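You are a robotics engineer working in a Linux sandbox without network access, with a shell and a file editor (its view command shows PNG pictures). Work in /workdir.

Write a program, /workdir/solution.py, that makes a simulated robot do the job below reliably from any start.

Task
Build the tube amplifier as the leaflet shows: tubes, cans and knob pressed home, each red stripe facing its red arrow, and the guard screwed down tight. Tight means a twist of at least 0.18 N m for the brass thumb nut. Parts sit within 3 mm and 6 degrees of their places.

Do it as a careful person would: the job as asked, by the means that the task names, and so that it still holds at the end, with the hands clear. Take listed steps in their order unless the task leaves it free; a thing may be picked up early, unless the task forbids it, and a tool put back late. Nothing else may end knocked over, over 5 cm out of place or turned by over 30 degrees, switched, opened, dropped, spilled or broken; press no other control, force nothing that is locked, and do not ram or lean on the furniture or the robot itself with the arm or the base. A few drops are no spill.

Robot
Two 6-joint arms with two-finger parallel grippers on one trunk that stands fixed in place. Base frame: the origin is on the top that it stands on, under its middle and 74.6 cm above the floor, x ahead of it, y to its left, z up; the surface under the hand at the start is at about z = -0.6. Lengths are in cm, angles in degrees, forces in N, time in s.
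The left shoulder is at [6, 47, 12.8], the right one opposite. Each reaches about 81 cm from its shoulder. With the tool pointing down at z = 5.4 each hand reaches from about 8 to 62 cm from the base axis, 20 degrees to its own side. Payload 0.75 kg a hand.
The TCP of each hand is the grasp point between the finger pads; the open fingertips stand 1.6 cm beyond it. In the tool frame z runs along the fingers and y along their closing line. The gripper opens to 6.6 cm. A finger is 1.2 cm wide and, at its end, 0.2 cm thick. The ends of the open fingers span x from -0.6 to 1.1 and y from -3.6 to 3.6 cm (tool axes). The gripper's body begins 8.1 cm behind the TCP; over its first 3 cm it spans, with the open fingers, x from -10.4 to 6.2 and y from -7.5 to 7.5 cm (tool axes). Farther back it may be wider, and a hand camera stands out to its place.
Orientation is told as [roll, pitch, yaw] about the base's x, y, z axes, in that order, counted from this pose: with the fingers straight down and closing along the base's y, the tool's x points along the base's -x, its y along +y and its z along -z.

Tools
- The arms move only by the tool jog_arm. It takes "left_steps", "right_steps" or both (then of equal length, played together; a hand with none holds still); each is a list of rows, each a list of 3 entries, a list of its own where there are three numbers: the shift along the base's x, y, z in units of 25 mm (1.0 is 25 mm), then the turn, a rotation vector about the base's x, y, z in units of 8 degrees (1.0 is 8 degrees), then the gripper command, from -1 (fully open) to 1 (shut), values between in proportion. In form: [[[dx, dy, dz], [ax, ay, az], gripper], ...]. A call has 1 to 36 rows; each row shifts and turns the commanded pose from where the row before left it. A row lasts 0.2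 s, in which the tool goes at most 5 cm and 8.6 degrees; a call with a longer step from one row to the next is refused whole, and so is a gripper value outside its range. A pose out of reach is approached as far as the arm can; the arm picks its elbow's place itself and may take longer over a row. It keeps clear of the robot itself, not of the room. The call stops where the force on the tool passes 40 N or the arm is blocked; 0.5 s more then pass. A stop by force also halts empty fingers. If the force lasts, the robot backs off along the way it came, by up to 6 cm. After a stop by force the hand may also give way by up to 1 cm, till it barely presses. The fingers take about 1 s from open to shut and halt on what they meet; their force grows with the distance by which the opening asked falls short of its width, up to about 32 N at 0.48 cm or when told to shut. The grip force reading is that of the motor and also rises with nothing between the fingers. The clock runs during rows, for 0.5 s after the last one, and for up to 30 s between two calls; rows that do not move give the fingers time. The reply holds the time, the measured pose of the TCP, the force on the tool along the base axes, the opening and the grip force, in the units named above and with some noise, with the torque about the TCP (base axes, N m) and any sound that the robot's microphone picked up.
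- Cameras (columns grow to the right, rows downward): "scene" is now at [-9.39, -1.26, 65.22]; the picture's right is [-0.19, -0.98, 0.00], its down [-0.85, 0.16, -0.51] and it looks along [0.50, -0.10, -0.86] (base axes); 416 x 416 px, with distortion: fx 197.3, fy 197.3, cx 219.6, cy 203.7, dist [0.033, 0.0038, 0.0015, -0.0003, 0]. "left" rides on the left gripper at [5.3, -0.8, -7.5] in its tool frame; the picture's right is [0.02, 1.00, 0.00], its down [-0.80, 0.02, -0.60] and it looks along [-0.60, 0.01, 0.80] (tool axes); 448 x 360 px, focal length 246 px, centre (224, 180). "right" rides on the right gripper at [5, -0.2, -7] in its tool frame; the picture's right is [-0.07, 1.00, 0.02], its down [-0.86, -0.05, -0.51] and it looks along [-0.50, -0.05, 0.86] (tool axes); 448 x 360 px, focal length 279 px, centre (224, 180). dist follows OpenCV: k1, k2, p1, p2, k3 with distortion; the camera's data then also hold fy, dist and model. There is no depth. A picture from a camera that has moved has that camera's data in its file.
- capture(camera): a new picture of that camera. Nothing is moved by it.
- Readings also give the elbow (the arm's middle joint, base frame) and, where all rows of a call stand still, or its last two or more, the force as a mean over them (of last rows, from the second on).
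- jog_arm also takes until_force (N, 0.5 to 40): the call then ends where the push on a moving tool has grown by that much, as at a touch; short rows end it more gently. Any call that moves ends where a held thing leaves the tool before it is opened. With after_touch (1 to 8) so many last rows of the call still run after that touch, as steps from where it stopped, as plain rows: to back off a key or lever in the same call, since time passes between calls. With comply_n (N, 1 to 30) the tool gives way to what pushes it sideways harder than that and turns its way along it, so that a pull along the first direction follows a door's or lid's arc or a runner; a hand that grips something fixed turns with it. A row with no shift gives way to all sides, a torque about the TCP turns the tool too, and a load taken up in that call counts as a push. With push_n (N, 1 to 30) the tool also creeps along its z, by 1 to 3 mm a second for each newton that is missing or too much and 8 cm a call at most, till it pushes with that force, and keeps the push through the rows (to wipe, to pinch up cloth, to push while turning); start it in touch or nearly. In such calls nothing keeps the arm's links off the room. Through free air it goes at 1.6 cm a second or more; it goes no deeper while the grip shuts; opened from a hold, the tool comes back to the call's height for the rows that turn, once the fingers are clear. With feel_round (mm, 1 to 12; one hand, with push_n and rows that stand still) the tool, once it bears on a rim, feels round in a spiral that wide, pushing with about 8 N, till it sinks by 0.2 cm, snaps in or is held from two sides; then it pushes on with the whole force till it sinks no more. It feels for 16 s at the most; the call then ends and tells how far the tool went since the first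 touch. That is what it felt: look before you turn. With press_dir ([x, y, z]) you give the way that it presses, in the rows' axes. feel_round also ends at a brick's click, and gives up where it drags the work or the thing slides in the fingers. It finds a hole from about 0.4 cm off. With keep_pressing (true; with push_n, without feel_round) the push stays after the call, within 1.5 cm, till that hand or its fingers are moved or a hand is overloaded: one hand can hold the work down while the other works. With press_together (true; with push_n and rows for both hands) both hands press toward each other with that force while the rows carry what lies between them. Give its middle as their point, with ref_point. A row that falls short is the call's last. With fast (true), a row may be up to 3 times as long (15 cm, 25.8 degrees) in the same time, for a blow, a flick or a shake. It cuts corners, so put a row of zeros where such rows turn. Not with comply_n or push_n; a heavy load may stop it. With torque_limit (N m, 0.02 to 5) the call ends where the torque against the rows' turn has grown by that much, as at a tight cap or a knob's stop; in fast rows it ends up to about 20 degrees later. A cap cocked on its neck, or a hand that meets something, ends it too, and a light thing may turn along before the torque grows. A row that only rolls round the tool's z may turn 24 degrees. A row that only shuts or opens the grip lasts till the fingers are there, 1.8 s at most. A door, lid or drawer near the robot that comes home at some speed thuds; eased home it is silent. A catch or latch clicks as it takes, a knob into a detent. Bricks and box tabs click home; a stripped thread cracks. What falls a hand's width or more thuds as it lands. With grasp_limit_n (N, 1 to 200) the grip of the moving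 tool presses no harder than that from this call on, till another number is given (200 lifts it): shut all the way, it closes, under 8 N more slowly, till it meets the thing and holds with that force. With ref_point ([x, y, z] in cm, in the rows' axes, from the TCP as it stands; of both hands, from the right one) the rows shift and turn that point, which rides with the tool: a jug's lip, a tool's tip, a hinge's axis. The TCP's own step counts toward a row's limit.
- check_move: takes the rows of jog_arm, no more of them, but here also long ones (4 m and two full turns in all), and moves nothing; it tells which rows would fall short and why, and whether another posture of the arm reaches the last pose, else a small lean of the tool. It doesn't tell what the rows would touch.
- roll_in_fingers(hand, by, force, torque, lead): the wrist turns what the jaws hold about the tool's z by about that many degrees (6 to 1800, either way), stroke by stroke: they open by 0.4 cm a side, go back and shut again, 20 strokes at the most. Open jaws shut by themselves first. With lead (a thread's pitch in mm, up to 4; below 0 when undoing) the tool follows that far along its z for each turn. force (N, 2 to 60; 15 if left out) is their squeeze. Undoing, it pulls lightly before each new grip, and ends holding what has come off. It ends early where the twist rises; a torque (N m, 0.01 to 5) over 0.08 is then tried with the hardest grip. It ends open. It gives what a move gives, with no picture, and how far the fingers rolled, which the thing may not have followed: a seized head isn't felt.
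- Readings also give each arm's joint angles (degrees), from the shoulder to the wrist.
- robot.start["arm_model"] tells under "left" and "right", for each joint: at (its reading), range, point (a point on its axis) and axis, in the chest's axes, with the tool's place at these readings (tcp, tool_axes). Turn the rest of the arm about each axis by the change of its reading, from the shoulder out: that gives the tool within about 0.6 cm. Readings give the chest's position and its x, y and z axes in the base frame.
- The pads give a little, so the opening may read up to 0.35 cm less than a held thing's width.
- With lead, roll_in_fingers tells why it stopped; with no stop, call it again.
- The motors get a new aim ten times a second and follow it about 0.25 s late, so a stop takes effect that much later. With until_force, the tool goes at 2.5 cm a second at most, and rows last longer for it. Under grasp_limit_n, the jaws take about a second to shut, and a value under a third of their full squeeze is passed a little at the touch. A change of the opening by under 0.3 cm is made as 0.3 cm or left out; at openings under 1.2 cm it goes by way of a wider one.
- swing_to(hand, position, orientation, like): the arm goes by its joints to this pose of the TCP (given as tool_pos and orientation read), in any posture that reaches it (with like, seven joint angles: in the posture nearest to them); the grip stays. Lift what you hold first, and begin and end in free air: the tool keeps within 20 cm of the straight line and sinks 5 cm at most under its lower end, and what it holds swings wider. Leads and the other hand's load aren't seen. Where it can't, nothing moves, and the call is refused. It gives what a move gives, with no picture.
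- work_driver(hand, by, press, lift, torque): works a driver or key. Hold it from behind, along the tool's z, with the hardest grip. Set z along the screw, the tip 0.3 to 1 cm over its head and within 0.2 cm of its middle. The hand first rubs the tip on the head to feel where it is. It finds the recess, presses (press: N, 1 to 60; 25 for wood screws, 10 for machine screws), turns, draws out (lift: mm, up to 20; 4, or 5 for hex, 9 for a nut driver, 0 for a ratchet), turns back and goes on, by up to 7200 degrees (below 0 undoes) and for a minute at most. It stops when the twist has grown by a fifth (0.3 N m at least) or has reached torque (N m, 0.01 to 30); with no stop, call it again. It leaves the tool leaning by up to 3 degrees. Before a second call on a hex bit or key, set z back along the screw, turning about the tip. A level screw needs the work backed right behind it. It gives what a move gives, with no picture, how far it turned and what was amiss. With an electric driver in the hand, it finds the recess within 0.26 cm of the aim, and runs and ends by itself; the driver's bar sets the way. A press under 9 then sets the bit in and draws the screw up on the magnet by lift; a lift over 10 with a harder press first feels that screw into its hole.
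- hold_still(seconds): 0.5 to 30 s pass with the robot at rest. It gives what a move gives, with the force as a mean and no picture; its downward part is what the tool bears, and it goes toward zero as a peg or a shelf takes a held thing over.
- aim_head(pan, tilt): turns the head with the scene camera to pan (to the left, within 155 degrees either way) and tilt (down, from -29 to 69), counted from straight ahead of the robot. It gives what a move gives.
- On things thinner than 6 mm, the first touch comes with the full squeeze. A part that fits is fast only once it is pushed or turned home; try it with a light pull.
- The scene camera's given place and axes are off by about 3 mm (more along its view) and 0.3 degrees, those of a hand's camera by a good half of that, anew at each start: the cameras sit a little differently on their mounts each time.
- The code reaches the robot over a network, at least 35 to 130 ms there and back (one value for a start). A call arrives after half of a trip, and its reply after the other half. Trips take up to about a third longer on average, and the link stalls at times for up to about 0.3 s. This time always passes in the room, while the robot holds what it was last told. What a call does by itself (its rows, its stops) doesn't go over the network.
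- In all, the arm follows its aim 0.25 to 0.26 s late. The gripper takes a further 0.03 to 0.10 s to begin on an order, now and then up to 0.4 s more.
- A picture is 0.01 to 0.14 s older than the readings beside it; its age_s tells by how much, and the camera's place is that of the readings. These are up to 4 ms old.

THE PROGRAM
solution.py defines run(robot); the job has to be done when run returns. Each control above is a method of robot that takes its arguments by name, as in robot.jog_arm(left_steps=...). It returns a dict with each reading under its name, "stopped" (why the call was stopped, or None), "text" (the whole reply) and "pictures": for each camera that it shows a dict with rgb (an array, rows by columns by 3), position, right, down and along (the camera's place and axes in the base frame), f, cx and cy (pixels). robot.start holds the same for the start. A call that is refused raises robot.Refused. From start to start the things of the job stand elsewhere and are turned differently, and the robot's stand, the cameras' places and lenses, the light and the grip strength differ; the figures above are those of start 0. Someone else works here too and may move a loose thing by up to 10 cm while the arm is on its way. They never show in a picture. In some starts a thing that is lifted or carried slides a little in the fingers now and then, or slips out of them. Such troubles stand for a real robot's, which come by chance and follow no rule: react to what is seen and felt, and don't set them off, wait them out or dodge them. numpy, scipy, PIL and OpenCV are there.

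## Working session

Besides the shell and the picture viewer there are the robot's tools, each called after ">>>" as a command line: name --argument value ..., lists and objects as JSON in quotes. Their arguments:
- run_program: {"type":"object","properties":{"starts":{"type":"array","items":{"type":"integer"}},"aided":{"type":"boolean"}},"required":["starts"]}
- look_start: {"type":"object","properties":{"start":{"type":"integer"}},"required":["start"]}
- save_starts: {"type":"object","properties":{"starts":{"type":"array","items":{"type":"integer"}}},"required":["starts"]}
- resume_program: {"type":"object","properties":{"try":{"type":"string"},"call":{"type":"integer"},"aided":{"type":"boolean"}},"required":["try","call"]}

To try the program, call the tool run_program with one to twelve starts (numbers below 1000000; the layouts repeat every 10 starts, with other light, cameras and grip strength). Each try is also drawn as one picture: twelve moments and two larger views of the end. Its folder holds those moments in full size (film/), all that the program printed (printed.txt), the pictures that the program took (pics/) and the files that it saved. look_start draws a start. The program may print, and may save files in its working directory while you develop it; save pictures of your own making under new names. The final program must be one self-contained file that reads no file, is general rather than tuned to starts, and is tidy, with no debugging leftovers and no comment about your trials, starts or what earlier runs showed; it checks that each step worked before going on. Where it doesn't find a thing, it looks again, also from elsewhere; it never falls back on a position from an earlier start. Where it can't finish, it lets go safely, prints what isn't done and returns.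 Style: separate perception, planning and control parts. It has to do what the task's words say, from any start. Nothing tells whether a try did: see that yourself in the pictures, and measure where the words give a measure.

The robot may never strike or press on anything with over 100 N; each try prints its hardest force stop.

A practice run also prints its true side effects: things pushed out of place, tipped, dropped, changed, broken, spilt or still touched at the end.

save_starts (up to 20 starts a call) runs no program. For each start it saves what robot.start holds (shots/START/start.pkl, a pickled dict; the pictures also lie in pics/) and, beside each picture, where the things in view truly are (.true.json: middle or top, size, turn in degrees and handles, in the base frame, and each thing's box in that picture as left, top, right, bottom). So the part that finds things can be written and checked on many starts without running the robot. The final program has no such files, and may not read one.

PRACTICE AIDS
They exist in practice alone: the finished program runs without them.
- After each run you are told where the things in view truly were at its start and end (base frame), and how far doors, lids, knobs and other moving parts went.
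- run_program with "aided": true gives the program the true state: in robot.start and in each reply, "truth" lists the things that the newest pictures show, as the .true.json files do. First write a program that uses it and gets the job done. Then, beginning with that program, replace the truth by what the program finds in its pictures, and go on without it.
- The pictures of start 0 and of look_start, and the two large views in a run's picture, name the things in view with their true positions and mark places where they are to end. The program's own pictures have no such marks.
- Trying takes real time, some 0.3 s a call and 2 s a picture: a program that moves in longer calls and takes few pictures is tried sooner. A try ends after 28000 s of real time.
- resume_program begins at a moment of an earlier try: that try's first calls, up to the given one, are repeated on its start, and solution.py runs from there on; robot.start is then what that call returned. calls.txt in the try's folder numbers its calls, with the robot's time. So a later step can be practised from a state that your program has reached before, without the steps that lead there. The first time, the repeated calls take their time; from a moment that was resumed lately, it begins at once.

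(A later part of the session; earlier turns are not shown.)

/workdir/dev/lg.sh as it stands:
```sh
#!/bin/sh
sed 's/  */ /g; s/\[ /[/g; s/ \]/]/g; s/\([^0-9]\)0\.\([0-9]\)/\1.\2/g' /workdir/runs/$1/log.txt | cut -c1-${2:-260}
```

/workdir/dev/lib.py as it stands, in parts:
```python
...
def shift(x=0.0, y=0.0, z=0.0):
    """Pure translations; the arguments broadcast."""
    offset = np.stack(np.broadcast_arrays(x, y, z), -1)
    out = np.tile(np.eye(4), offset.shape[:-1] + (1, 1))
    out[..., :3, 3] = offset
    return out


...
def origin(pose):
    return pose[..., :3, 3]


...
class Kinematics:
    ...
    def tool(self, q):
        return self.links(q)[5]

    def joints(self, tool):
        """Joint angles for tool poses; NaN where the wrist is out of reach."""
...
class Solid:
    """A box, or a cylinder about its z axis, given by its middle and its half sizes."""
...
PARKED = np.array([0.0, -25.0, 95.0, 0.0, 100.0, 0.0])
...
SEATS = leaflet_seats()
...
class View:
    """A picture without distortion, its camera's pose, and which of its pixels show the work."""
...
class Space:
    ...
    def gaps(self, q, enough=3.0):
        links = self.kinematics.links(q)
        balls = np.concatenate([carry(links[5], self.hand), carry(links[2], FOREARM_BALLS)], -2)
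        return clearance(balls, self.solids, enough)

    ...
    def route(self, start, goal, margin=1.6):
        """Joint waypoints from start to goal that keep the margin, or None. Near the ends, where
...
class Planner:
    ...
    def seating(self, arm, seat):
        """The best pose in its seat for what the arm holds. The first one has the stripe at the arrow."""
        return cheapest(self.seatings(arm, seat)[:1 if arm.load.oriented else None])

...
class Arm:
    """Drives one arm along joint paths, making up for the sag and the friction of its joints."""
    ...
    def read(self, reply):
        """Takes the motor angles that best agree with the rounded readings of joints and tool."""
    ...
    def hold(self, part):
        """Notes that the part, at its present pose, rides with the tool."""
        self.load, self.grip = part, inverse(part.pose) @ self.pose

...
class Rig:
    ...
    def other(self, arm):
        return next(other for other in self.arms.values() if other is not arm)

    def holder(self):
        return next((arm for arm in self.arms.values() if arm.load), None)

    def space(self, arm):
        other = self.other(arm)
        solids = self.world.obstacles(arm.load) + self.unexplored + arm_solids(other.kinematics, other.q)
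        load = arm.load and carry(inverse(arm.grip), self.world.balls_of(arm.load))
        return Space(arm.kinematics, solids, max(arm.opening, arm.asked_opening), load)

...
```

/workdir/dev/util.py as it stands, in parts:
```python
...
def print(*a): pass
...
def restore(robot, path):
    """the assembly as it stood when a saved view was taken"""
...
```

```bash
cd /workdir && dev/lg.sh 023_start20 150 | awk '/^== thumb nut by V1/,/^SETBACK 1260/' | grep -v -E "^ (take|shut|at|chassis|dip|hover|seating|pick)" | sed 's/jog_arm//; s/stopped in row/row/; s/the commanded pose.*//' | awk '/^ turn/{n++; if(n>14 && n%5) next} 1' | head -70
```

```text
== thumb nut by V1 890 1830.1 114
 confirm .98 [.01 .08 -.07] 2
 hold 145 [-.05 -.03 .05 .03 -.22 -0.] .65 .7 1 err [-0. 0. .2 -.5] [-.1 0. .2 -.4]
 hold 146 [-.04 -0. .07 0. .06 -0.] .49 .71 1 err [-.1 -.1 .1 -1.8] [-.1 -.1 .2 -1.8]
 rim [-.21 -.58 .89] T[-.3 -.4 1.1] t2 y-106
 felt .52 [.16 -.05 .38] T[.1 .1 .6] t0 y-106
 pushed [.16 -.05 .38] T[.1 .1 .6] t0 y-106
 released T[.1 .1 .6] t0 y-106
 straddle right 55 0 .68 T[.1 .1 .6] t0 y-106
 turn .0 .01 [.05 0. .26] T[.1 .1 .5] t0 y-14 102.0
 turn .8 -.04 [.02 -.02 -.05] T[.1 -0. .5] t0 y76 102.0
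 turn 1.5 .01 [.05 -.02 .01] T[.1 -0. .4] t0 y166 102.0
 turn 2.2 .05 [.02 -.02 .02] T[.1 -0. .3] t0 y-103 102.0
 turn 3.0 .09 [.02 -.04 -.16] T[.1 -0. .2] t0 y-12 102.0
 turn 3.8 .05 [.03 -.02 -.05] T[.1 -0. .2] t0 y78 102.0
 turn 4.5 .04 [-.34 -.34 -.06] T[-.2 -0. .1] t0 y169 101.0
 turn 5.2 -.0 [.05 .34 -.18] T[-0. .1 -0.] t0 y-85 101.0
 # 1031  2204.3 row 20 (right hand): the torque grew by the amount asked; 
 tw [.3 .34 .37]
 turn 6.0 .4 [-.23 -.45 .02] T[-.1 -0. -0.] t0 y161 101.0
 tw [.12 .17 .2 .22 .25 .3 .3 .31 .3 .03 .1]
 turn 6.8 .08 [.19 -.6 .05] T[-.1 .1 -0.] t0 y157 101.0
 # 1061  2257.4 row 4 (right hand): the torque grew by the amount asked; 
 tw [.31 .32 .36]
 turn 7.5 .44 [.27 -.54 .02] T[-0. .1 -0.] t0 y157 101.0
 tw [.13 .04 .1 .19 .27 .29 .36 .37]
 turn 8.2 .39 [.17 -.42 .07] T[-.1 -0. -0.] t0 y157 101.0
 screwed T[-.1 -0. -0.] t0 y156
== thumb nut by V4 1082 2292.3 120
 confirm .75 [.02 .14 -.03] 3
 hold 151 [-.21 -.04 .23 .17 6. .03] .28 .74 1 err [0. -.3 -.1 3.3] [-.2 -.3 .2 2.8]
 set down [17. 0. -.6]
 confirm 1.02 [-.14 -.13 .16] 3
 hold 155 [-.28 -.04 .29 -.02 5.26 -0.] .35 .62 1 err [-.1 -.1 .1 2.8] [-.4 -.1 .4 2.6]
 set down [17. 0. -.6]
 confirm .92 [-.14 -.14 .26] 3
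 hold 159 [-.09 -.01 .07 -.01 -.75 -0.] .52 .69 1 err [-0. -.2 .1 2.9] [-.1 -.2 .1 3.6]
 hold 160 [-.02 -.02 .02 .02 -.2 0.] .02 .05 1 err [-.2 .1 0. -3.7] [-.2 .1 .1 -3.6]
 rim [-.5 .28 .94] T[-.6 .4 1.1] t1 y123
 felt .47 [.12 -.25 .46] T[.1 -.1 .6] t0 y123
 pushed [.12 -.25 .46] T[.1 -.1 .6] t0 y123
 released T[.1 -.1 .6] t0 y123
 straddle right 22 6 .59 T[.1 -.1 .6] t2 y123
 turn .0 .12 [.47 -.23 -.29] T[.1 -.1 .6] t0 y9 101.0
 turn .3 .11 [.36 -.23 -.73] T[.1 -.1 .5] t0 y-94 101.0
 turn .6 .08 [.04 -.21 .17] T[-0. -.1 .5] t0 y158 102.0
 screwed T[-.3 -.1 .5] t0 y66
SETBACK 1241 134 the thumb nut by V4 is not home ['secure']
 confirm .8 [-.61 -.15 .34] 3
 confirm .91 [-.08 .04 .08] 1
 hold 167 [.07 0. .01 .03 -.87 .01] .6 .73 1 err [-.3 -.3 -.2 3.4] [-.2 -.3 -.2 3.9]
 # 1260  2638.5 row 10 (right hand): the held thing left the tool; 
SETBACK 1260 140 the thumb nut has slipped from the right hand ['insert', 'line_up', 'reach', 'travel', 'follow', 'send', 'read']
```

```bash
cd /workdir && dev/lg.sh 023_start20 150 | awk '/^SETBACK 1260/,/^END/' | grep -v -E "^ (take|at|dip|hover|seating|pick|hold)" | sed 's/jog_arm//; s/stopped in row/row/; s/the commanded pose.*//' | head -50; sed -n '1226,1241p' runs/023_start20/calls.txt | cut -c1-150
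```

```text
SETBACK 1260 140 the thumb nut has slipped from the right hand ['insert', 'line_up', 'reach', 'travel', 'follow', 'send', 'read']
 confirm .88 [-.61 -.13 .51] 3
 confirm .81 [-.01 .02 -.01] 1
 shut 2.47 33.4
 # 1276  2666.9 row 6 (right hand): the force on the tool passed its limit at 40 N (the readings are from after the stop); the comma
SETBACK 1276 145 the right arm could not go straight to its goal ['bring', 'pick_up', 'glide']
 chassis [.09 0. 0. .01 .01 .24] .32 34
 # 1283  2675.8 row 3 (right hand): the force on the tool passed its limit at 40 N (the readings are from after the stop); the comma
 rim [-.65 .06 .61] T[-.3 -.1 .5] t0 y95
 # 1302  2703.5 row 3 (right hand): the held thing left the tool; 
SETBACK 1302 148 the thumb nut has slipped from the right hand ['insert', 'enter', 'feel', 'dip', 'follow', 'send', 'read']
 confirm .78 [.02 .28 .44] 2
 chassis [.25 -.06 .01 0. -.01 -.05] .8 15
 straddle right 22 6 .45 T[.1 -.1 .5] t0 y92
 turn .0 .11 [-.41 .22 -.4] T[.1 -.1 .5] t0 y-21 101.0
 turn .3 .08 [-.34 .23 0.] T[-0. -.1 .4] t0 y-112 101.0
 turn .6 .09 [-.16 .26 -.19] T[-0. 0. .4] t0 y145 101.0
 turn .9 .12 [-.5 .16 .57] T[-.1 -.1 .5] t0 y40 102.0
 turn 1.2 .1 [-.45 .24 -.05] T[-0. 0. .4] t0 y-74 102.0
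 turn 1.5 .11 [-.49 .27 .09] T[-0. -.1 .3] t0 y-174 102.0
 turn 1.8 .06 [-.62 .36 .05] T[-0. 0. .3] t0 y86 101.0
 turn 2.0 .08 [-.41 .33 -.16] T[.1 0. .3] t0 y-20 101.0
 turn 2.3 .09 [-.67 .34 -.16] T[.1 -.1 .2] t0 y-123 101.0
 turn 2.6 .06 [-.67 .36 -.2] T[.1 -.1 .2] t0 y147 101.0
 turn 2.9 .01 [-.68 .42 -.25] T[.1 0. .2] t0 y84 101.0
 screwed T[.2 -.1 .2] t0 y125
SETBACK 1425 150 the thumb nut by V4 is not home ['secure']
 confirm 1.07 [.09 .57 .09] 3
 chassis [-.05 -.03 -0. 0. -0. -.01] .15 13
 straddle right 22 6 .14 T[.2 -.1 .2] t0 y125
 # 1456  3056.2 row 12 (right hand): the held thing left the tool; 
 tw [.04 .04 .04 .03 .02 .05 .05 .07 .06 .05 .05]
 turn .0 .07 [.03 -.56 .37] T[.6 0. .2] t0 y97 99.0
 screwed T[.6 0. .2] t0 y80
SETBACK 1477 152 the thumb nut by V4 is not home ['secure']
END 1478 3098.2 ['thumb nut by V4']
1226 2568.8 s jog_arm
1227 2570.2 s jog_arm
1228 2571.6 s jog_arm
1229 2573.0 s jog_arm
1230 2574.4 s jog_arm
1231 2584.7 s jog_arm
1232 2586.1 s jog_arm
1233 2587.3 s jog_arm
1234 2591.3 s jog_arm
1235 2592.7 s jog_arm
1236 2594.1 s jog_arm
1237 2595.5 s jog_arm
1238 2596.9 s jog_arm
1239 2598.3 s jog_arm
1240 2599.9 s jog_arm
1241 2602.6 s jog_arm
```

```bash
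cd /workdir && cat dev/sh.py | head -30; python3 dev/sh.py 023_start20 116-119,149-151 4; cat src/30_vision.py
```

```text
import sys,glob,cv2,numpy as np
run=glob.glob(f'/workdir/runs/{sys.argv[1]}')[0]; F=sorted(glob.glob(run+'/shown/*.jpg'))
sel=eval('np.r_['+sys.argv[2]+']') if len(sys.argv)>2 else range(len(F)); cols=int(sys.argv[3]) if len(sys.argv)>3 else 4
w=min(1500//cols,896); ims=[cv2.resize(cv2.imread(F[k]),(w,w*360//448),interpolation=cv2.INTER_AREA) for k in sel if k<len(F)]
ims+=[ims[0]*0]*(-len(ims)%cols); cv2.imwrite('/tmp/m.png',np.vstack([np.hstack(ims[k:k+cols]) for k in range(0,len(ims),cols)])); print(len(F))
152
# ======================================================================================
# Perception: pictures and the fitting of shapes to their edges
# ======================================================================================

def camera_pose(picture):
    pose = shift_by(picture["position"])
    axes = np.column_stack([picture["right"], picture["down"], picture["along"]])
    pose[:3, :3] = Rotation.from_matrix(axes).as_matrix()
    return pose


def sample(image, pixels):
    """Bilinear lookup at an array of (column, row) pairs; zero outside the image."""
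    flat = pixels.reshape(-1, 2).astype(np.float32)
    padded = np.pad(flat, ((0, 1024 - len(flat) % 1024), (0, 0))).reshape(-1, 1024, 2)
    values = cv2.remap(image, padded, None, cv2.INTER_LINEAR)
    return values.reshape((-1,) + image.shape[2:])[:len(flat)].reshape(pixels.shape[:-1] + image.shape[2:])


class View:
    """A picture without distortion, its camera's pose, and which of its pixels show the work."""

    def __init__(self, picture, pose, gains=1.0):
        self.pose = pose
        self.focal = picture["f"]
        self.centre = np.array([picture["cx"], picture["cy"]]) - 0.5
        rgb = np.ascontiguousarray(picture["rgb"])
        if "dist" in picture:
            lens = np.array([[self.focal, 0, self.centre[0]],
                             [0, picture.get("fy", self.focal), self.centre[1]], [0, 0, 1]])
            ideal = np.array([[self.focal, 0, self.centre[0]], [0, self.focal, self.centre[1]], [0, 0, 1]])
            maps = cv2.initUndistortRectifyMap(lens, np.asarray(picture["dist"], float), None, ideal,
                                               rgb.shape[1::-1], cv2.CV_32FC1)
            rgb = cv2.remap(rgb, *maps, cv2.INTER_CUBIC)
        self.rgb = rgb
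        smooth = cv2.GaussianBlur(np.minimum(rgb * gains, 250 * np.min(gains)).astype(np.float32), (0, 0), 0.7)
        self.image = np.dstack([smooth, np.ptp(smooth, axis=2)])
        self.clear = np.zeros(rgb.shape[:2], np.uint8)
        self.clear[3:-3, 3:-3] = 1
        self.screens = []

    @property
    def eye(self):
        return origin(self.pose)

    def local(self, points):
        return (points - self.eye) @ self.pose[:3, :3]

    def pixels(self, points):
        local = self.local(points)
        return local[..., :2] / np.maximum(local[..., 2:], 0.1) * self.focal + self.centre

    def rays(self, pixels):
        flat = (pixels - self.centre) / self.focal
        return np.concatenate([flat, np.ones_like(flat[..., :1])], -1) @ self.pose[:3, :3].T

    def on_level(self, pixels, height):
        rays = self.rays(np.asarray(pixels, float))
        return self.eye + rays * (height - self.eye[2]) / np.minimum(rays[..., 2:], -1e-3)

    def blank(self, corners, border):
        """Marks what the hull of these corners covers as not showing the work."""
        hull = cv2.convexHull(np.clip(self.pixels(corners), -5000, 5000).astype(np.int32))
        cv2.fillConvexPoly(self.clear, hull, 0)
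        cv2.polylines(self.clear, [hull], True, 0, 2 * border + 1)

    def sees(self, points, screens=()):
        seen = sample(self.clear, self.pixels(points)) > 0
        for solid in (*self.screens, *screens):
            seen &= ~solid.hides(points, self.eye)
        return seen

    @lru_cache(maxsize=12)
    def slopes(self, blur):
        """How the picture, smoothed by `blur` pixels, changes to the right and downward."""
        smooth = cv2.GaussianBlur(self.image, (0, 0), blur)
        return [cv2.Sobel(smooth, cv2.CV_32F, *order, scale=np.hypot(blur, 1) / 8) * self.clear[..., None]
                for order in ((1, 0), (0, 1))]

    @lru_cache(maxsize=48)
    def presence(self, finish):
        """For each pixel, how surely it shows a small thing of this finish."""
        rgb = self.image[..., :3]
        backdrop = cv2.medianBlur(np.minimum(rgb[::4, ::4], 255).astype(np.uint8), 27)
        unlike = norm(rgb - cv2.resize(backdrop, self.clear.shape[::-1]))
        shown = finish.chance(rgb) * np.tanh(cv2.GaussianBlur(unlike, (0, 0), 3) / 14) ** 2 * self.clear
        return cv2.GaussianBlur(shown, (0, 0), 2)

    def normals(self, pose, edges):
        """Pixels of the edges of a shape at one pose or many, and their outward unit normals."""
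        pixels = self.pixels(apply(pose, edges.points))
        along = self.pixels(apply(pose, edges.points + 0.01 * edges.tangents)) - pixels
        out = self.pixels(apply(pose, edges.points + 0.01 * edges.outward)) - pixels
        normals = unit(along[..., ::-1] * [-1, 1])
        return pixels, normals * np.where(dot(normals, out) < 0, -1, 1)[..., None]


def visible_edges(shape, scale, pose, view, screens=()):
    """The edges of a shape that the view should show, in the shape's frame and at its scale."""
    edges = shape.edges(apply(inverse(pose), view.eye) / scale)
    edges = edges._replace(points=edges.points * scale)
    screens = [*screens, *(solid.scaled(scale).moved(pose).grown(0.15) for solid in shape.screens())]
    return choose(edges, view.sees(apply(pose, edges.points), screens))


def edge_strength(change, colour):
    """How well changes of colour across edges agree with what is expected there."""
    return np.where(colour.any(-1), dot(change, colour), norm(change) / np.sqrt(3))


def nearest_edges(view, pixels, normals, colour, reach):
    """Offsets along the normals to the picture's edges, and the strengths of those edges."""
    steps = np.arange(-reach - 1, reach + 1.01, 0.5)
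    profiles = sample(view.image, pixels[:, None] + steps[:, None] * normals[:, None])
    strength = edge_strength(profiles[:, 2:] - profiles[:, :-2], colour[:, None])
    before, here, after = strength[:, :-2], strength[:, 1:-1], strength[:, 2:]
    steps = steps[2:-2]
    peaks = np.where((here >= before) & (here > after), np.maximum(here, 0), 0)
    best = np.arange(len(pixels)), np.argmax(np.sqrt(peaks) * np.exp(-0.7 * (steps / reach) ** 2), 1)
    bend = np.minimum(before[best] - 2 * here[best] + after[best], -1e-6)
    return steps[best[1]] + 0.25 * np.clip((before[best] - after[best]) / bend, -1, 1), peaks[best]


def edge_scores(view, edges, poses, blur):
    """For each pose, the summed agreement of the edges with the picture smoothed by `blur` pixels.
    Agreement on one side of the shape alone does not count."""
    scores = np.zeros(len(poses))
    for first in range(0, len(poses) if len(edges.points) else 0, 1000):
        pixels, normals = view.normals(poses[first:first + 1000], edges)
        right, down = (sample(slope, pixels) for slope in view.slopes(blur))
        across = right * normals[..., :1] + down * normals[..., 1:]
        along = down * normals[..., :1] - right * normals[..., 1:]
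        agreement = np.tanh((edge_strength(across, edges.colour) - np.abs(edge_strength(along, edges.colour))) / 6)
        lopsided = ((agreement - agreement.mean(1, keepdims=True))[..., None] * normals).sum(1)
        scores[first:first + 1000] = agreement.sum(1) - norm(lopsided)
    return scores


# information: inverse covariance of the pose's twist from the pictures alone;
# support: the share of the expected edges that were found; count: how many were expected
Fit = namedtuple("Fit", "pose information support count")


def fit_shape(shape, scale, guess, views, spread, reaches=(6, 4, 3, 2), screens=(), start=None, pivot=np.eye(4)):
    """The pose near the guess at which the shape's edges lie on those of the pictures.

    `spread` is how far the guess may be off, along and about the axes of `pivot`, a pose in the shape.
    """
    pose = guess if start is None else start
    prior = np.diag(1.0 / np.square(spread))
    for reach in reaches:
        rows, offsets, found = [], [], []
        for view in views:
            edges = visible_edges(shape, scale, pose, view, screens)
            pixels, normals = view.normals(pose, edges)
            offset, strength = nearest_edges(view, pixels, normals, edges.colour, reach)
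            nudged = view.pixels(apply(pose @ pivot @ twist(1e-3 * np.eye(6)) @ inverse(pivot), edges.points))
            rows.append(dot(nudged - pixels, normals).T / 1e-3)
            offsets.append(offset)
            found.append(strength > 2.5)
        rows, offsets, found = map(np.concatenate, (rows, offsets, found))
        drift, step = untwist(inverse(guess @ pivot) @ pose @ pivot), np.zeros(6)
        for tolerance in reach * np.array([1.0, 0.6, 0.4, 0.25, 0.2]):
            weights = found / (1 + ((offsets - rows @ step) / tolerance) ** 2) / (2.5 * tolerance) ** 2
            information = rows.T @ (rows * weights[:, None])
            step = np.linalg.solve(information + prior, rows.T @ (weights * offsets) - prior @ drift)
        pose = pose @ pivot @ twist(step) @ inverse(pivot)
    agreeing = found & (np.abs(offsets - rows @ step) < 0.8)
    return Fit(pose, information, agreeing.sum() / max(len(agreeing), 1), len(agreeing))


def colour_gains(view, scale, chassis):
    """The gains that make the transformer grey and give the top plate its usual brightness."""
    grey, plate = (np.median(sample(view.rgb, view.pixels(apply(chassis, scale * spots[:, :3]))), 0) + 1
                   for spots in (CHASSIS.GREY_SPOTS, CHASSIS.PATCHES[:24]))
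    balance = np.clip(grey.mean() / grey * [1, 1.015, 0.98], 0.85, 1.15)
    return balance * 190 / np.mean(plate * balance)


def find_chassis_near(view, scale, guess, screens=()):
    """Fits the chassis in a view whose camera may be turned by several degrees."""
    edges = visible_edges(CHASSIS, scale, guess, view, screens)
    nod, pan, roll = grid(np.arange(-8, 8.1, 1.0), np.arange(-8, 8.1, 1.0), np.arange(-6, 6.1, 3.0))
    poses = view.pose @ turn("x", nod) @ turn("y", pan) @ turn("z", roll) @ inverse(view.pose) @ guess
    best = poses[np.argmax(edge_scores(view, choose(edges, slice(None, None, 2)), poses, 2.0))]
    return fit_shape(CHASSIS, scale, best, [view], [2, 2, 2, 4, 4, 4], (10, 7, 5, 3, 2, 2), screens)
```

View /tmp/m.png

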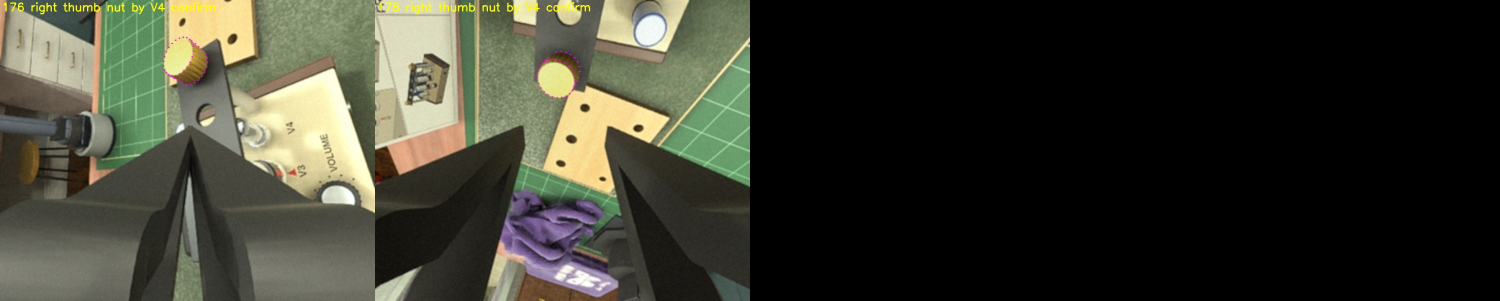

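```bash
cd /workdir && python3 dev/sh.py 023_start20 116:120,131:134,146 4; cat src/32_finding.py | sed -n 1,125p
```

```text
152
# ======================================================================================
# Perception: finding the chassis, the board and the loose parts
# ======================================================================================

def patch_scores(view, shape, scale, poses):
    """For each pose, the correlation of the shape's colour patches with the picture."""
    expected = shape.PATCHES[:, 3:].ravel()
    scores = []
    for first in range(0, len(poses), 2000):
        pixels = view.pixels(apply(poses[first:first + 2000], scale * shape.PATCHES[:, :3]))
        seen = sample(view.image, pixels)[..., :3].reshape(len(pixels), -1)
        scores.append(unit(seen - seen.mean(1, keepdims=True)) @ unit(expected - expected.mean()))
    return np.concatenate(scores)


def rough_poses(view, shape, scale, middle, reach, turn_step):
    """The likeliest level poses of a big shape within reach of a point, the best one first."""
    x, y, yaw = grid(*(np.arange(-r, r, 1.5) for r in reach), np.arange(0, 360, turn_step))
    poses = shift_by(middle) @ shift(x, y) @ turn("z", yaw)
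    scores = patch_scores(view, shape, scale, poses)
    dx, dy, dyaw = grid(np.linspace(-1.5, 1.5, 7), np.linspace(-1.5, 1.5, 7), np.linspace(-1, 1, 7) * turn_step)
    found = []
    for _ in range(6):
        best = np.argmax(scores)
        near = poses[best] @ shift(dx, dy) @ turn("z", dyaw)
        fine = patch_scores(view, shape, scale, near)
        found.append((fine.max(), near[np.argmax(fine)]))
        scores[(np.hypot(x - x[best], y - y[best]) < 4) & (np.abs(wrap(yaw - yaw[best])) < 2.5 * turn_step)] = -1
    return [pose for _, pose in sorted(found, key=lambda entry: -entry[0])]


def fit_board(world, views):
    screens = world.placed([CHASSIS.body(), *CHASSIS.screens()], world.chassis)
    dx, dy, yaw = grid(np.arange(-3, 3.1, 0.5), np.arange(-3, 3.1, 0.5), np.arange(-8, 8.1, 1.0))
    rack = shift_by(world.scale * BOARD.RACK)
    poses = world.board @ rack @ shift(dx, dy) @ turn("z", yaw) @ inverse(rack)
    scores = sum(edge_scores(view, visible_edges(BOARD, world.scale, world.board, view, screens), poses, 2.5)
                 for view in views if view.sees(apply(world.board @ rack, BOARD.PATCHES[:24, :3] - BOARD.RACK)).any())
    return fit_shape(BOARD, world.scale, poses[np.argmax(scores)], views, [2, 2, 0.3, 0.01, 0.01, 3],
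                     (12, 9, 6, 4, 3), screens)


def free_spots(world, middle, reach, ignored=(), spacing=0.4):
    """A grid of the points on the ground round a middle that nothing known takes up."""
    x, y = grid(*(np.arange(-r, r, spacing) for r in reach))
    spots = np.column_stack([x + middle[0], y + middle[1], np.zeros(len(x))])
    spots[:, 2] = world.ground(spots)
    taken = (world.placed(CHASSIS.solids(), world.chassis) + world.placed([BOARD.leaflet()], world.board)
             + [solid.grown(-0.5) for solid in STAND] + world.shapes(*ignored))
    return spots[clearance(np.column_stack([spots + Z, np.full(len(x), 0.7)])[:, None], taken, 0.1) > 0]


def nearest_views(views, points, screens, count):
    """The views that show the points best."""
    merits = [view.sees(points, screens).mean() ** 2 / norm(view.eye - points[0]) for view in views]
    return [views[k] for k in np.argsort(merits)[::-1][:count] if merits[k] > 0.5 * max(merits)]


def colour_pattern(kind, scale, attitude):
    """What a part shows from above: finishes, their points and weights. Beside the part, its main
    finish counts against it."""
    skin = [band for band in kind.skin(apply(inverse(attitude), 100 * Z)) if band[2] > 0.45]
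    total = sum(weight for _, _, weight in skin)
    pattern = [(finish, scale * points, weight / total) for finish, points, weight in skin]
    finish, points, _ = max(pattern, key=lambda entry: entry[2])
    x, y = grid(*[np.arange(-14, 14, 0.2)] * 2)
    level = points.mean(0) + np.column_stack([x, y]) @ attitude[:2, :3]
    beside = level[np.abs(kind.solids()[0].scaled(scale).distance(level) - 0.6) < 0.1]
    return pattern + [(finish, beside[::len(beside) // 13 | 1], -1.0)]


def colour_scores(world, pattern, poses, views):
    """For each pose, how well the pictures show the pattern."""
    middles = apply(poses, pattern[-1][1].mean(0))
    total, weight = np.zeros(len(poses)), np.full(len(poses), 0.25)
    for view in views:
        seen = view.sees(middles)
        seen[seen] = view.sees(middles[seen], world.screens()[:2])
        nearness = (30 / norm(middles[seen] - view.eye)) ** 2 * unit(view.eye - middles[seen])[:, 2] ** 2
        weight[seen] += nearness
        for finish, points, share in pattern if seen.any() else ():
            shown = sample(view.presence(finish), view.pixels(apply(poses[seen], points)))
            total[seen] += nearness * share * shown.mean(1)
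    return total / weight


def likely_poses(world, kind, attitudes, views, spots, count):
    """The poses on the spots at which the pictures' colours agree best with a part. The spots are
    first sifted by those points of its pattern that hardly move as it turns."""
    attitudes = sized(attitudes, world.scale)
    pattern = colour_pattern(kind, world.scale, attitudes[0])
    core = []
    for finish, points, share in pattern:
        points = apply(attitudes[0], points)
        core.append((finish, apply(turn("z", np.arange(0, 360, 60)), points[np.argmin(norm(points[:, :2]))]), share))
    promise = colour_scores(world, core, shift_by(spots), views)
    poses = (shift_by(spots[np.argsort(-promise)[:150 * count]])[:, None] @ attitudes).reshape(-1, 4, 4)
    scores = colour_scores(world, pattern, poses, views)
    middles = apply(poses, world.scale * origin(kind.solids()[0].pose))
    for _ in range(count):
        best = np.argmax(scores)
        if scores[best] <= 0:
            return
        yield poses[best]
        alike = np.abs(dot(poses[:, :3, 1], poses[best, :3, 1])) > 0.8
        scores *= np.where(norm(middles - middles[best]) < 2.0, np.where(alike, 0, 0.6), 1)


def search_pose(kind, scale, guess, views, spread, pivot, screens=()):
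    """Fits a part that may be off from the guess by the spread, along and about the pivot's axes."""
    scatter = np.random.default_rng(0).normal(0, 1, (400, 6)) * spread
    scatter[0] = 0
    pose = guess
    for share, blur in ((1.0, 3.0), (0.7, 1.5), (0.4, 1.5), (0.2, 0.8)):
        poses = pose @ pivot @ twist(share * scatter) @ inverse(pivot)
        scores = sum(edge_scores(view, choose(visible_edges(kind, scale, pose, view, screens), slice(None, None, 2)),
                                 poses, blur) for view in views)
        pose = poses[np.argmax(scores)]
    return fit_shape(kind, scale, guess, views, spread, (4, 3, 2), screens, pose, pivot)


def pin_stripes(view, kind, scale, pose, screens):
    """Short lines along a part's pins, as far as they show in the view."""
    eye = apply(inverse(pose), view.eye)
    across = unit(np.cross(Z, eye))
```

View /tmp/m.png

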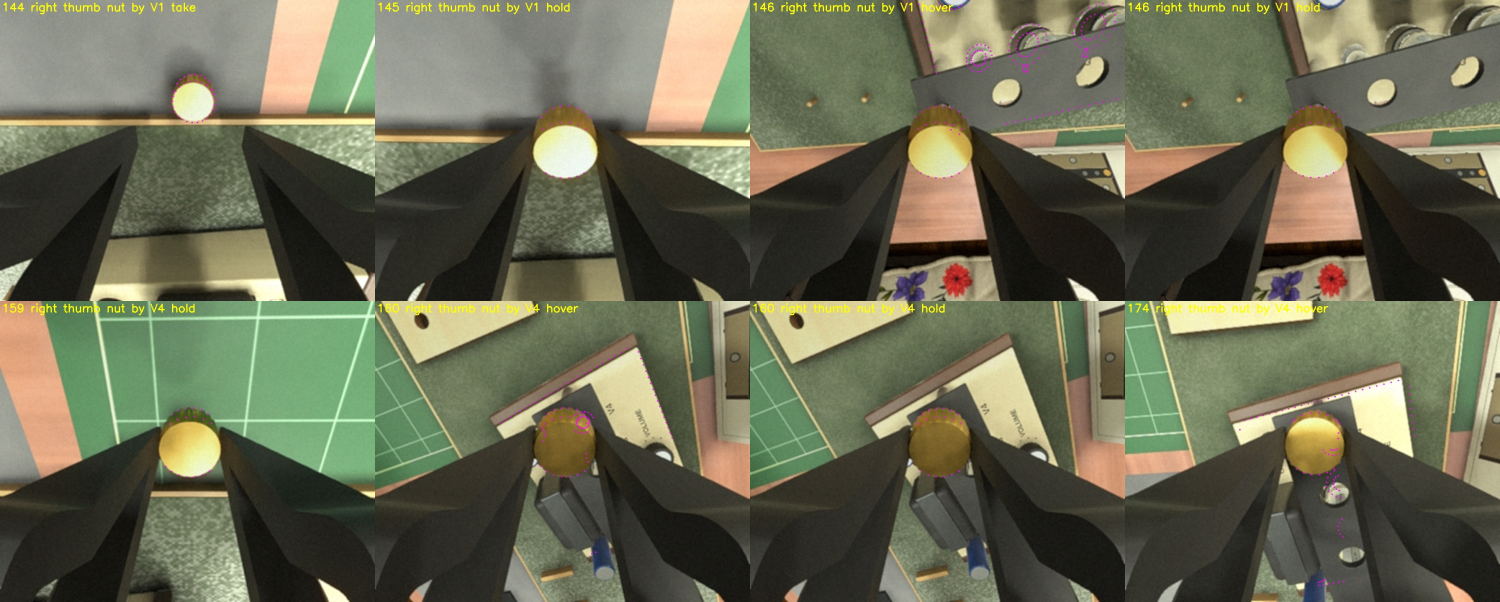

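```bash
cd /workdir && dev/lg.sh 023_start28 150 | awk '/^== guard/,/^SETBACK 1793/' | grep -v -E "^ (take|dip|seating)" | sed 's/jog_arm//; s/stopped in row/row/; s/the commanded pose.*//' | awk '/^ (hover|felt)/{n++; if(n>12) next} 1' | head -60
```

```text
== guard 1397 2956.5 140
 confirm .77 [.04 -.05 .13] 0
 pick 3.2 right 17@[-4.0,.0,.3] 5.9 [28.56 -23.84 2.25]
 at [-.01 -.01 -.02 .3 -.28 -.08]
 shut 5.77 29.7
SETBACK 1410 143 the fingers did not shut on the guard ['bring', 'pick_up', 'grasp']
 confirm .78 [.02 -.06 .11] 1
 pick 3.4 right 9@[.0,-.0,.3] 5.9 [28.55 -23.81 2.3]
 at [-.02 0. 0. .28 .02 -.08]
 shut 3.81 30.2
 pass 4.1 180@[-4.0,-.0,.2] [26.03 -15.3 16.35]
 at [.01 .03 -.04 .08 .16 -.07]
 shut 3.85 29.8
 hold 274 [.15 -.04 -.18 -.1 .11 .11] .26 .32 1 err [-.2 .1 -.5 -.5] [-0. 0. -.6 -.4]
 chassis [-.01 .04 -.06 0. .02 -.02] 1.0 23
 hold 275 [.01 0. -.01 -.1 .11 -.03] .52 .52 1 err [-.2 -0. -.3 .5] [-.2 -0. -.3 .5]
 hover T[.5 .3 2.2] t179 y0
 rim [.54 .21 1.85] T[.6 .3 1.6] t179 y0
 hover T[0. .2 2.2] t179 y0
 felt 1.58 [.05 -.2 .17] T[.1 -0. -0.] t178 y0
 pushed [.05 -.2 .15] T[.1 -0. -0.] t178 y0
 released T[0. -0. -0.] t180 y0
 confirm .37 [0. -.15 .38] 1
SETBACK 1469 152 the guard is not in its seat ['secure', 'rests_well']
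 confirm .45 [.06 -.16 -.13] 1
 confirm .44 [-.01 -.01 -.01] 0
 misfit [.18 -.13 .67] T[0. -0. -0.] t180 y0
== thumb nut by V1 1477 3115.5 156
 confirm 1.04 [-0. -.2 .25] 3
 pick 1.8 right 17@[.2,-.1,1.5] 4.5 [33.5 -33.79 .86]
 at [-.01 .06 .01 .09 .11 .26]
 shut 2.37 29.7
 hold 285 [-.05 .01 -.02 .02 .33 .01] .64 .78 1 err [.3 .2 -.1 3.4] [.2 .3 -.1 3.7]
 chassis [.14 -.12 .09 -.02 0. -.1] .88 60
 hold 286 [-.07 -.03 .44 -.05 .74 -.01] .3 .69 1 err [-.1 -.1 -.4 -4.3] [-.2 -.2 0. -4.3]
 hover T[.4 -.6 2.] t4 y152
 rim [.2 -.57 .98] T[.4 -.6 1.1] t5 y152
 hover T[.1 -.1 1.5] t4 y152
 felt .64 [.04 .01 .33] T[.1 -.1 .5] t0 y149
 pushed [.04 .01 .33] T[.1 -.1 .5] t0 y149
 released T[.1 -.1 .5] t0 y149
 chassis [.24 -.15 .03 -0. -.01 0.] .75 60
 straddle right 10 12 .85 T[.1 0. .5] t0 y150
 turn .0 -.02 [-.21 -.18 1.49] T[-.1 0. 2.1] t6 y107 103.0
 # 1546  3239.0 heard: thud
 screwed T[-7.7 -9.5 -15.4] t180 y40
SETBACK 1554 162 the thumb nut by V1 is not home ['secure']
 confirm .0 [-.53 -.57 -.21] 1
 search [(np.float64(.74), [37.8, -13.0, 1.0]), (np.float64(.71), [37.9, -13.0, 2.5]), (np.float64(.04), [38.1, -4.8, 5.4])]
 confirm 1.01 [.04 -.23 .23] 4
 pick 1.9 right 17@[.2,-.1,1.5] 4.5 [35.29 -21.57 .89]
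 at [.04 -.04 -.05 -.28 -.17 .07]
 shut 2.44 30.8
 hold 296 [-.32 -.03 .57 -0. 5.99 -0.] .22 .86 1 err [.2 .3 -.1 2.6] [-.1 .2 .5 .8]
 set down [25. 0. .68]
 confirm .94 [.03 -.08 -0.] 2
 pick 1.9 right 17@[.2,-.2,1.5] 4.5 [37.79 -13.07 .97]
 at [-.02 .02 -0. -.33 -.37 -.28]
 shut 2.41 30.0
 hold 300 [-.05 -.01 .11 -.01 .83 -0.] .43 .42 1 err [.2 .2 -.2 -177.8] [.2 .2 -.1 -177.3]
```

```bash
cd /workdir && dev/lg.sh 023_start26 190 | awk '/^== small tube V1/,/^SETBACK 837/' | grep -v -E "^ (take|dip|hover|felt|rim|pushed|chassis)" | sed 's/jog_arm//; s/stopped in row/row/; s/the commanded pose.*//' | head -50
```

```text
== small tube V1 524 1288.7 88
 confirm .71 [-.28 .13 -.33] 5
 pick 5.7 left 74@[-.4,.0,3.5] 4.0 [18.01 54.54 .67]
 at [-.04 -.06 -.07 -.01 .06 .07]
 shut 1.87 28.2
 seating cost inf
 pass 5.6 122@[-.0,-.5,.7] [25.83 14.03 8.49]
 hold 124 [.05 .01 -.01 -.02 -.38 .07] .83 .83 2 err [-.1 -.1 0. 2.4] [-.1 -.1 0. 2.1]
 at [-.15 -.1 .03 .01 .13 -.11]
 shut 1.9 27.7
 seating cost inf
 pass 3.0 0@[.0,.0,3.4] [25.98 -17.82 18.42]
 hold 127 [.21 -.01 -.01 -.05 .61 -.08] .34 .4 2 err [-.2 .2 -.1 .2] [0. .2 -.1 .8]
 at [.23 -.1 .02 .11 -.03 -.1]
 shut 1.87 28.1
 hold 130 [-.09 -0. -.1 .13 1.33 -0.] .1 .16 2 err [.1 -.2 -.1 -0.] [-0. -.2 -.2 -0.]
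 hold 132 [.01 .02 -.02 -.08 -.4 -.01] .01 .04 2 err [-.2 -.1 -.1 -.9] [-.2 -0. -.1 -.6]
 seating cost .3
SETBACK 571 101 the left arm found no free way ['insert', 'line_up', 'reach', 'travel']
 hold 134 [.03 -.01 -.08 .17 -1.68 .01] .12 .07 2 err [.1 -.1 -0. .3] [.1 -.1 -.1 .8]
 hold 136 [.17 .02 .04 .04 -.66 -.01] .06 .14 2 err [-.3 -.1 -.2 .6] [-.1 -0. -.1 .9]
 seating cost .3
SETBACK 581 105 the left arm found no free way ['insert', 'line_up', 'reach', 'travel']
 set down [11. 0. .37]
 confirm .0 [-.19 -.05 .16] 9
 search [(np.float64(.07), [19.8, 12.1, .8]), (np.float64(.0), [3.8, 9.8, .7]), (np.float64(.0), [11.6, 1.5, .7])]
 confirm .99 [-.02 .09 .08] 2
 pick 6.8 left 74@[-.4,.0,3.5] 3.0 [24.24 35.53 .68]
 at [-.03 -.09 -.01 -.01 -.16 -.26]
 shut 1.87 28.2
 seating cost inf
 pass 5.6 106@[.4,-.1,.8] [25.79 -13.83 12.22]
 hold 146 [-.04 -.02 .02 -0. .8 -.02] .34 .32 2 err [-0. .2 -.2 -.8] [-0. .2 -.2 -.8]
 at [.12 .03 -.06 .14 .15 -.14]
 shut 1.89 27.1
 seating cost inf
 pass 3.0 0@[.0,.0,3.4] [21.65 -3.46 7.92]
 hold 149 [.11 -.02 -.03 .04 -2.03 .11] .27 .3 2 err [-.4 .1 0. 2.2] [-.3 .1 -.1 .2]
 at [-0. .01 .04 .04 -.25 .06]
 shut 1.87 28.3
 hold 152 [-.04 .01 .07 0. -.13 -0.] .33 .25 2 err [-.2 .1 -.3 -.2] [-.3 .1 -.2 -.3]
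 seating cost .3
 released T[-.1 0. -0.] t0 y-147
== small tube V4 673 1649.2 119
found [('kno', [20, 37, 0], 1.06), ('pil', [44, -12, 1], 1.04), ('pil', [46, -6, 1], .96), ('gua', [24, -8, 2], .83), ('thu', [19, -9, 1], .74), ('thu', [24, 14, 1], .71)]
found [('pil', [46, -6, 1], 1.1), ('kno', [20, 37, 0], 1.04), ('thu', [19, -9, 1], 1.03), ('thu', [24, 14, 1], .93), ('pil', [43, -12, 1], .82), ('gua', [24, -8, 2], .79)]
found [('pil', [44, -12, 1], 1.2), ('kno', [20, 37, 0], 1.06), ('pil', [46, -6, 0], 1.0), ('thu', [19, -9, 1], .84), ('gua', [24, -8, 2], .73)]
found [('thu', [19, -9, 1], 1.04), ('kno', [20, 37, 0], .99), ('gua', [24, -8, 2], .9), ('pil', [46, -6, 1], .86), ('thu', [24, 14, 1], .78), ('pil', [44, -12, 1], .56), ('sma', [8, 58, 0], 
 # 829  2074.7 left hand out of reach, approached as far as the arm can: row 10 (row 10: the arm would meet the robot's body; short by 1.1 cm and 2.0 degrees)
 # 830  2075.5 left hand out of reach, approached as far as the arm can: row 1 (row 1: the arm would meet the robot's body; short by 1.7 cm and 3.0 degrees)
```

```bash
cd /workdir && dev/lg.sh 023_start22 170 | awk '/^SETBACK 368/,/^== large tube V2/' | grep -v -E "^ (take|dip|hover|felt|rim|pushed|at|shut|hold|unrocked)" | sed 's/jog_arm//; s/stopped in row/row/; s/the commanded pose.*//; s/np.float64//g; s/the force on the tool passed its limit//' | head -36; echo ...; dev/lg.sh 023_start22 170 | awk '/^== small tube V4/,/^== pillar by V4/' | grep -v -E "^ (take|dip|hover|pushed|at|shut|hold|unrocked)" | sed 's/jog_arm//; s/stopped in row/row/; s/the commanded pose.*//; s/np.float64//g; s/the force on the tool passed its limit//' | awk '/^ felt/{n++; if(n>4 && n<19) next} 1' | head -50
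```

```text
SETBACK 368 43 the can C2 is not in its seat ['secure', 'press_home', 'rests_well']
 confirm .0 [-.34 -.23 .14] 9
 search [((.52), [44.2, 10.7, 5.8]), ((.43), [47.8, -3.9, 6.7]), ((.42), [47.8, -4.0, 6.7])]
 confirm .76 [-.01 -.19 .24] 0
 pick 3.0 left 17@[-.0,.0,3.6] 3.3 [44.16 10.53 6.06]
 confirm .0 [.01 -.21 .01] 9
 search [((.57), [43.4, 12.5, 6.0]), ((.21), [45.2, .5, 5.6]), ((.05), [42.9, 11.8, 6.6])]
 confirm .83 [-.31 -.19 -.03] 5
 pick 2.9 left 17@[.0,.0,3.6] 3.3 [43.1 12.27 5.97]
 # 408  876.3 row 4 (left hand):  at 40 N (the readings are from after the stop); 
 # 409  877.7 row 4 (left hand):  at 40 N (the readings are from after the stop); 
 # 410  880.8 heard: pop | row 13 (left hand):  at 49 N (the readings are from after the stop); 
SETBACK 410 53 the left arm found no free way ['bring', 'examine', 'reach', 'travel']
 set down [11. -2. .27]
 confirm .0 [-.16 .37 .08] 13
 search [((.86), [11.7, -1.2, .7]), ((.85), [11.7, -1.2, .8]), ((.85), [11.7, -1.2, .7])]
 confirm .62 [-.01 -.02 .07] 1
 pick 3.3 left 90@[-.1,.0,.9] 4.3 [11.7 -1.18 .79]
 seating cost inf
 pass 3.5 9@[.0,.0,3.6] [18.9 16.49 5.83]
 seating cost .7
 chassis [-.05 -.1 .01 -0. -0. .03] .16 58
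 chassis again [-.82 .69 -0. 0. 0. 47.52]
SETBACK 481 64 the right arm found no free way ['insert', 'line_up', 'reach', 'travel']
 seating cost inf
 pass 11.3 106@[-.3,.1,3.5] [18.99 -12.54 5.67]
 seating cost inf
 pass 7.1 90@[.1,-.0,.9] [34.25 -13.41 19.28]
 seating cost inf
 pass 3.8 17@[.0,.0,3.6] [17. -16.77 7.74]
 seating cost 1.2
 chassis [.01 -.02 .07 -.02 -.02 .07] .89 66
 released T[0. -.1 .1] t0 y147
 confirm .95 [.02 .02 .09] 0
 misfit [.02 .09 .3] T[0. -.1 .1] t0 y147
== large tube V2 618 1303.8 78
...
== small tube V4 863 1851.3 119
 confirm 1.09 [-.11 -.03 .09] 2
 pick 6.7 right 90@[-.3,.2,.9] 2.9 [23.24 18.24 1.13]
 seating cost inf
 pass 4.3 9@[.0,.0,3.2] [25.59 -17.18 7.27]
 seating cost inf
 pass 6.7 106@[-.4,.2,.8] [19.58 -13.45 8.27]
 seating cost inf
 pass 4.3 9@[-.0,-.0,3.2] [37.36 -15.94 12.9]
 seating cost inf
 pass 6.7 106@[.4,-.2,.8] [26.35 -13.76 7.73]
 seating cost inf
 pass 4.3 9@[-.0,-.0,3.2] [17.79 -17.14 12.41]
 seating cost inf
 pass 6.4 90@[-.1,.0,.9] [27.14 13.78 8.24]
SETBACK 973 148 no hold was found for the small tube V4 ['bring']
 seating cost inf
 pass 4.4 9@[.0,.0,3.2] [37.12 -14.96 10.9]
 seating cost 1.9
 chassis [.04 -.09 .05 -.01 -.02 -.08] .9 40
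 rim [.29 .54 -.09] T[.1 .3 1.1] t0 y-100
 felt .31 [-.21 .12 -.27] T[-.5 -.1 .9] t1 y-101
 released T[-.1 0. .2] t0 y-96
 top left 15@[-.0,-.3,5.9]
 chassis [.04 -.07 .04 0. -.02 -.07] .88 41
 # 1048  2283.2 row 4 (left hand): the held thing left the tool; 
SETBACK 1048 156 the left arm could not go straight to its goal ['secure', 'press_home', 'press_top', 'back_off', 'glide']
== knob 1048 2283.2 156
 confirm .87 [-.03 .03 -.05] 1
 pick .7 left 0@[-.0,.0,1.4] 4.8 [22.77 6.2 .59]
 seating cost .9
 chassis [.06 -.08 .05 -.01 0. -.1] .89 38
 rim [-.02 -.07 .3] T[-0. -0. .1] t3 y-167
 felt .19 [-0. -.11 .23] T[-0. -0. .1] t2 y-167
 felt -.58 [-.05 -.2 1.] T[-.1 -.1 .8] t2 y-167
 felt -.21 [-.01 .03 .63] T[-0. .1 .4] t1 y-166
SETBACK 1244 162 the knob did not go in ['insert', 'enter']
 seating cost .9
 chassis [.03 .03 .05 -.02 .03 -.02] .26 39
 rim [.47 -.53 .88] T[.8 -.1 1.] t1 y-165
 felt .01 [.15 .25 .87] T[.5 .7 1.] t1 y-165
 felt .86 [-.33 -.29 .02] T[-0. .1 .1] t2 y-165
 released T[-0. .1 0.] t0 y-165
== pillar by V1 1320 2673.7 165
 confirm .99 [-.03 .09 .14] 0
 pick 1.1 right 60@[-.0,.1,3.2] 3.3 [41.98 -21.91 .63]
 seating cost 1.2
 chassis [0. 0. 0. 0. 0. 0.] .0 0
 rim [.07 -.16 11.41] T[.6 .2 11.1] t4 y76
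 felt -.31 [.09 .2 11.42] T[.6 .6 11.1] t4 y76
```

```bash
cd /workdir && cat > dev/off.py <<'EOF'
"""offline: A = load(run, view index) -> Assembly with the arms where they were; V(run, k) -> View"""
import sys,os,pickle
os.makedirs('/tmp/mock',exist_ok=True); os.chdir('/tmp/mock')
exec(open('/workdir/dev/lib.py').read()); exec(open('/workdir/dev/util.py').read())
del print
def log(*a): print(*a)
def show(*a): pass
class R0:
    class Refused(Exception): pass
    def __init__(s): s.start=pickle.load(open('/workdir/shots/0/start.pkl','rb')); s.p=s.start['pictures']; s.ch=None; s.truth=[]; s.n=s.clock=0
    def capture(s,camera): return dict(pictures=s.p)
def raw(run,k): return pickle.load(open(f'/workdir/runs/{run}/views/{k:03d}.pkl','rb'))
def load(run,k):
    v=raw(run,k); R=R0(); R.truth=v['truth']; hold=Arm.hold; held=[]; Arm.hold=lambda a,p:held.append((a,p))
    A=restore(R,f'/workdir/runs/{run}/views/{k:03d}.pkl'); Arm.hold=hold
    a=A.rig.arms[v['hand']]; o=A.rig.other(a); a.motors=v['motors']; a.opening=a.asked_opening=v['opening']; o.motors=o.kinematics.joints(v['other'])-o.kinematics.offset
    for arm,p in held: arm.hold(p); arm.opening=min(arm.opening,2*getattr(p.kind,'radius',2)*A.world.scale)
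    return A
def V(run,k):
    v=raw(run,k); w=View(dict(rgb=v['rgb'],f=v['f'],cx=v['c'][0],cy=v['c'][1]),v['pose'],v['gains']); w.index=k
    w.clear=np.unpackbits(v['clear'])[:w.clear.size].reshape(w.clear.shape); w.screens=[Solid(*s) for s in v['screens']]; return w
EOF
cat > /tmp/d.py <<'EOF'
exec(open('/workdir/dev/off.py').read())
A=load('023_start26',133); arm=A.rig.holder(); seat=SEATS[4]; P=A.fitter.planner
A.rig.other(arm).motors=PARKED
goal=P.seating(arm,seat).pose; q=arm.kinematics.joints(shift(z=seat.entry+1.8)@goal@arm.grip); S=A.rig.space(arm)
print(arm.hand,arm.q,q,S.gaps(np.array([arm.q,q])),origin(arm.pose),origin(goal))
for t in np.linspace(0,1,11): print(S.gaps((arm.q+t*(q-arm.q))[None]).round(1),end='')
print([S.gaps(arm.kinematics.joints(shift(z=h)@arm.kinematics.tool(q))[None]).round(2) for h in range(0,14)])
print(S.route(arm.q,q))
EOF
python3 /tmp/d.py; sed -n 1,75p src/20_shapes.py
```

```text
left [ 56.2   20.21  92.48  13.82  36.55 -85.39] [ 30.86  14.19  90.03  -0.03  75.48 132.98] [3.   1.19] [33.64  0.5  10.06] [42.32 25.15  6.22]
[3.][3.][1.1][-0.1][0.][0.2][0.4][-0.7][-0.9][-1.8][1.2][array([1.19]), array([1.39]), array([1.5]), array([1.5]), array([1.5]), array([1.5]), array([1.63]), array([1.99]), array([1.99]), array([2.07]), array([2.43]), array([3.]), array([3.]), array([3.])]
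None
# ======================================================================================
# Models: edges and solids
# ======================================================================================

# Edge samples of a shape. Across an edge, along `outward`, the picture grows in `colour`, which
# weighs red, green, blue and chroma; a colour of zeros stands for any change.
Edges = namedtuple("Edges", "points tangents outward colour")

ANY_COLOUR = np.zeros(4)
BRIGHT = np.array([0.33, 0.33, 0.33, 0.0])


class Finish:
    """A kind of surface: the colour by which it stands out, and its shades from dim to bright."""

    def __init__(self, contrast, tolerance, *shades):
        self.contrast = np.array(contrast, float)
        colours = np.column_stack(grid(*[np.arange(2, 256, 4, dtype=np.float32)] * 3))
        misses = []
        for dim, bright in zip(np.array(shades), np.array(shades[1:])):
            share = np.clip((colours - dim) @ (bright - dim) / np.sum((bright - dim) ** 2), 0, 1)
            misses.append(norm(colours - dim - share[:, None] * (bright - dim)))
        spread = tolerance * (0.5 + colours.mean(1) / 200)
        self.chances = (1 / (1 + (np.min(misses, 0) / spread) ** 4)).astype(np.float32).reshape(64, 64, 64)

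    def chance(self, rgb):
        """How well colours agree with this finish, from 0 to 1."""
        return self.chances[tuple(np.moveaxis(np.clip(rgb[..., :3], 0, 255).astype(int) // 4, -1, 0))]


def join(edges):
    return Edges(*map(np.concatenate, zip(*edges)))


def choose(edges, keep):
    return Edges(*(values[keep] for values in edges))


def line_edge(start, end, outward, colour, count):
    start, end = np.asarray(start, float), np.asarray(end, float)
    points = start + (np.arange(count)[:, None] + 0.5) / count * (end - start)
    return Edges(points, *(np.tile(v, (count, 1)).astype(float)
                           for v in (unit(end - start), outward, colour)))


def circle_edge(centre, radius, colour, count):
    outward = turn("z", np.arange(count) * 360.0 / count)[:, :3, 0]
    return Edges(centre + radius * outward, np.cross(Z, outward), outward,
                 np.tile(colour, (count, 1)))


def facing(edges, eye):
    """Cosine between each edge's outward direction and the way to the eye."""
    return dot(unit(eye - edges.points), edges.outward)


def hole_edges(centre, radius, depth, colour, count, eye):
    """The outline of what shows through an upright hole whose top rim is at `centre`."""
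    rims = [np.asarray(centre, float), np.asarray(centre, float) - depth * Z]
    edges = []
    for rim, other in (rims, rims[::-1]):
        edge = circle_edge(rim, radius, colour, count)
        rays = eye - edge.points
        crossing = edge.points + rays * ((other[2] - rim[2]) / rays[:, 2:])
        edges.append(choose(edge, norm(crossing - other) < radius))
    return join(edges)


@dataclass
class Solid:
    """A box, or a cylinder about its z axis, given by its middle and its half sizes."""
    pose: np.ndarray
    half: np.ndarray
    round: bool = False
```

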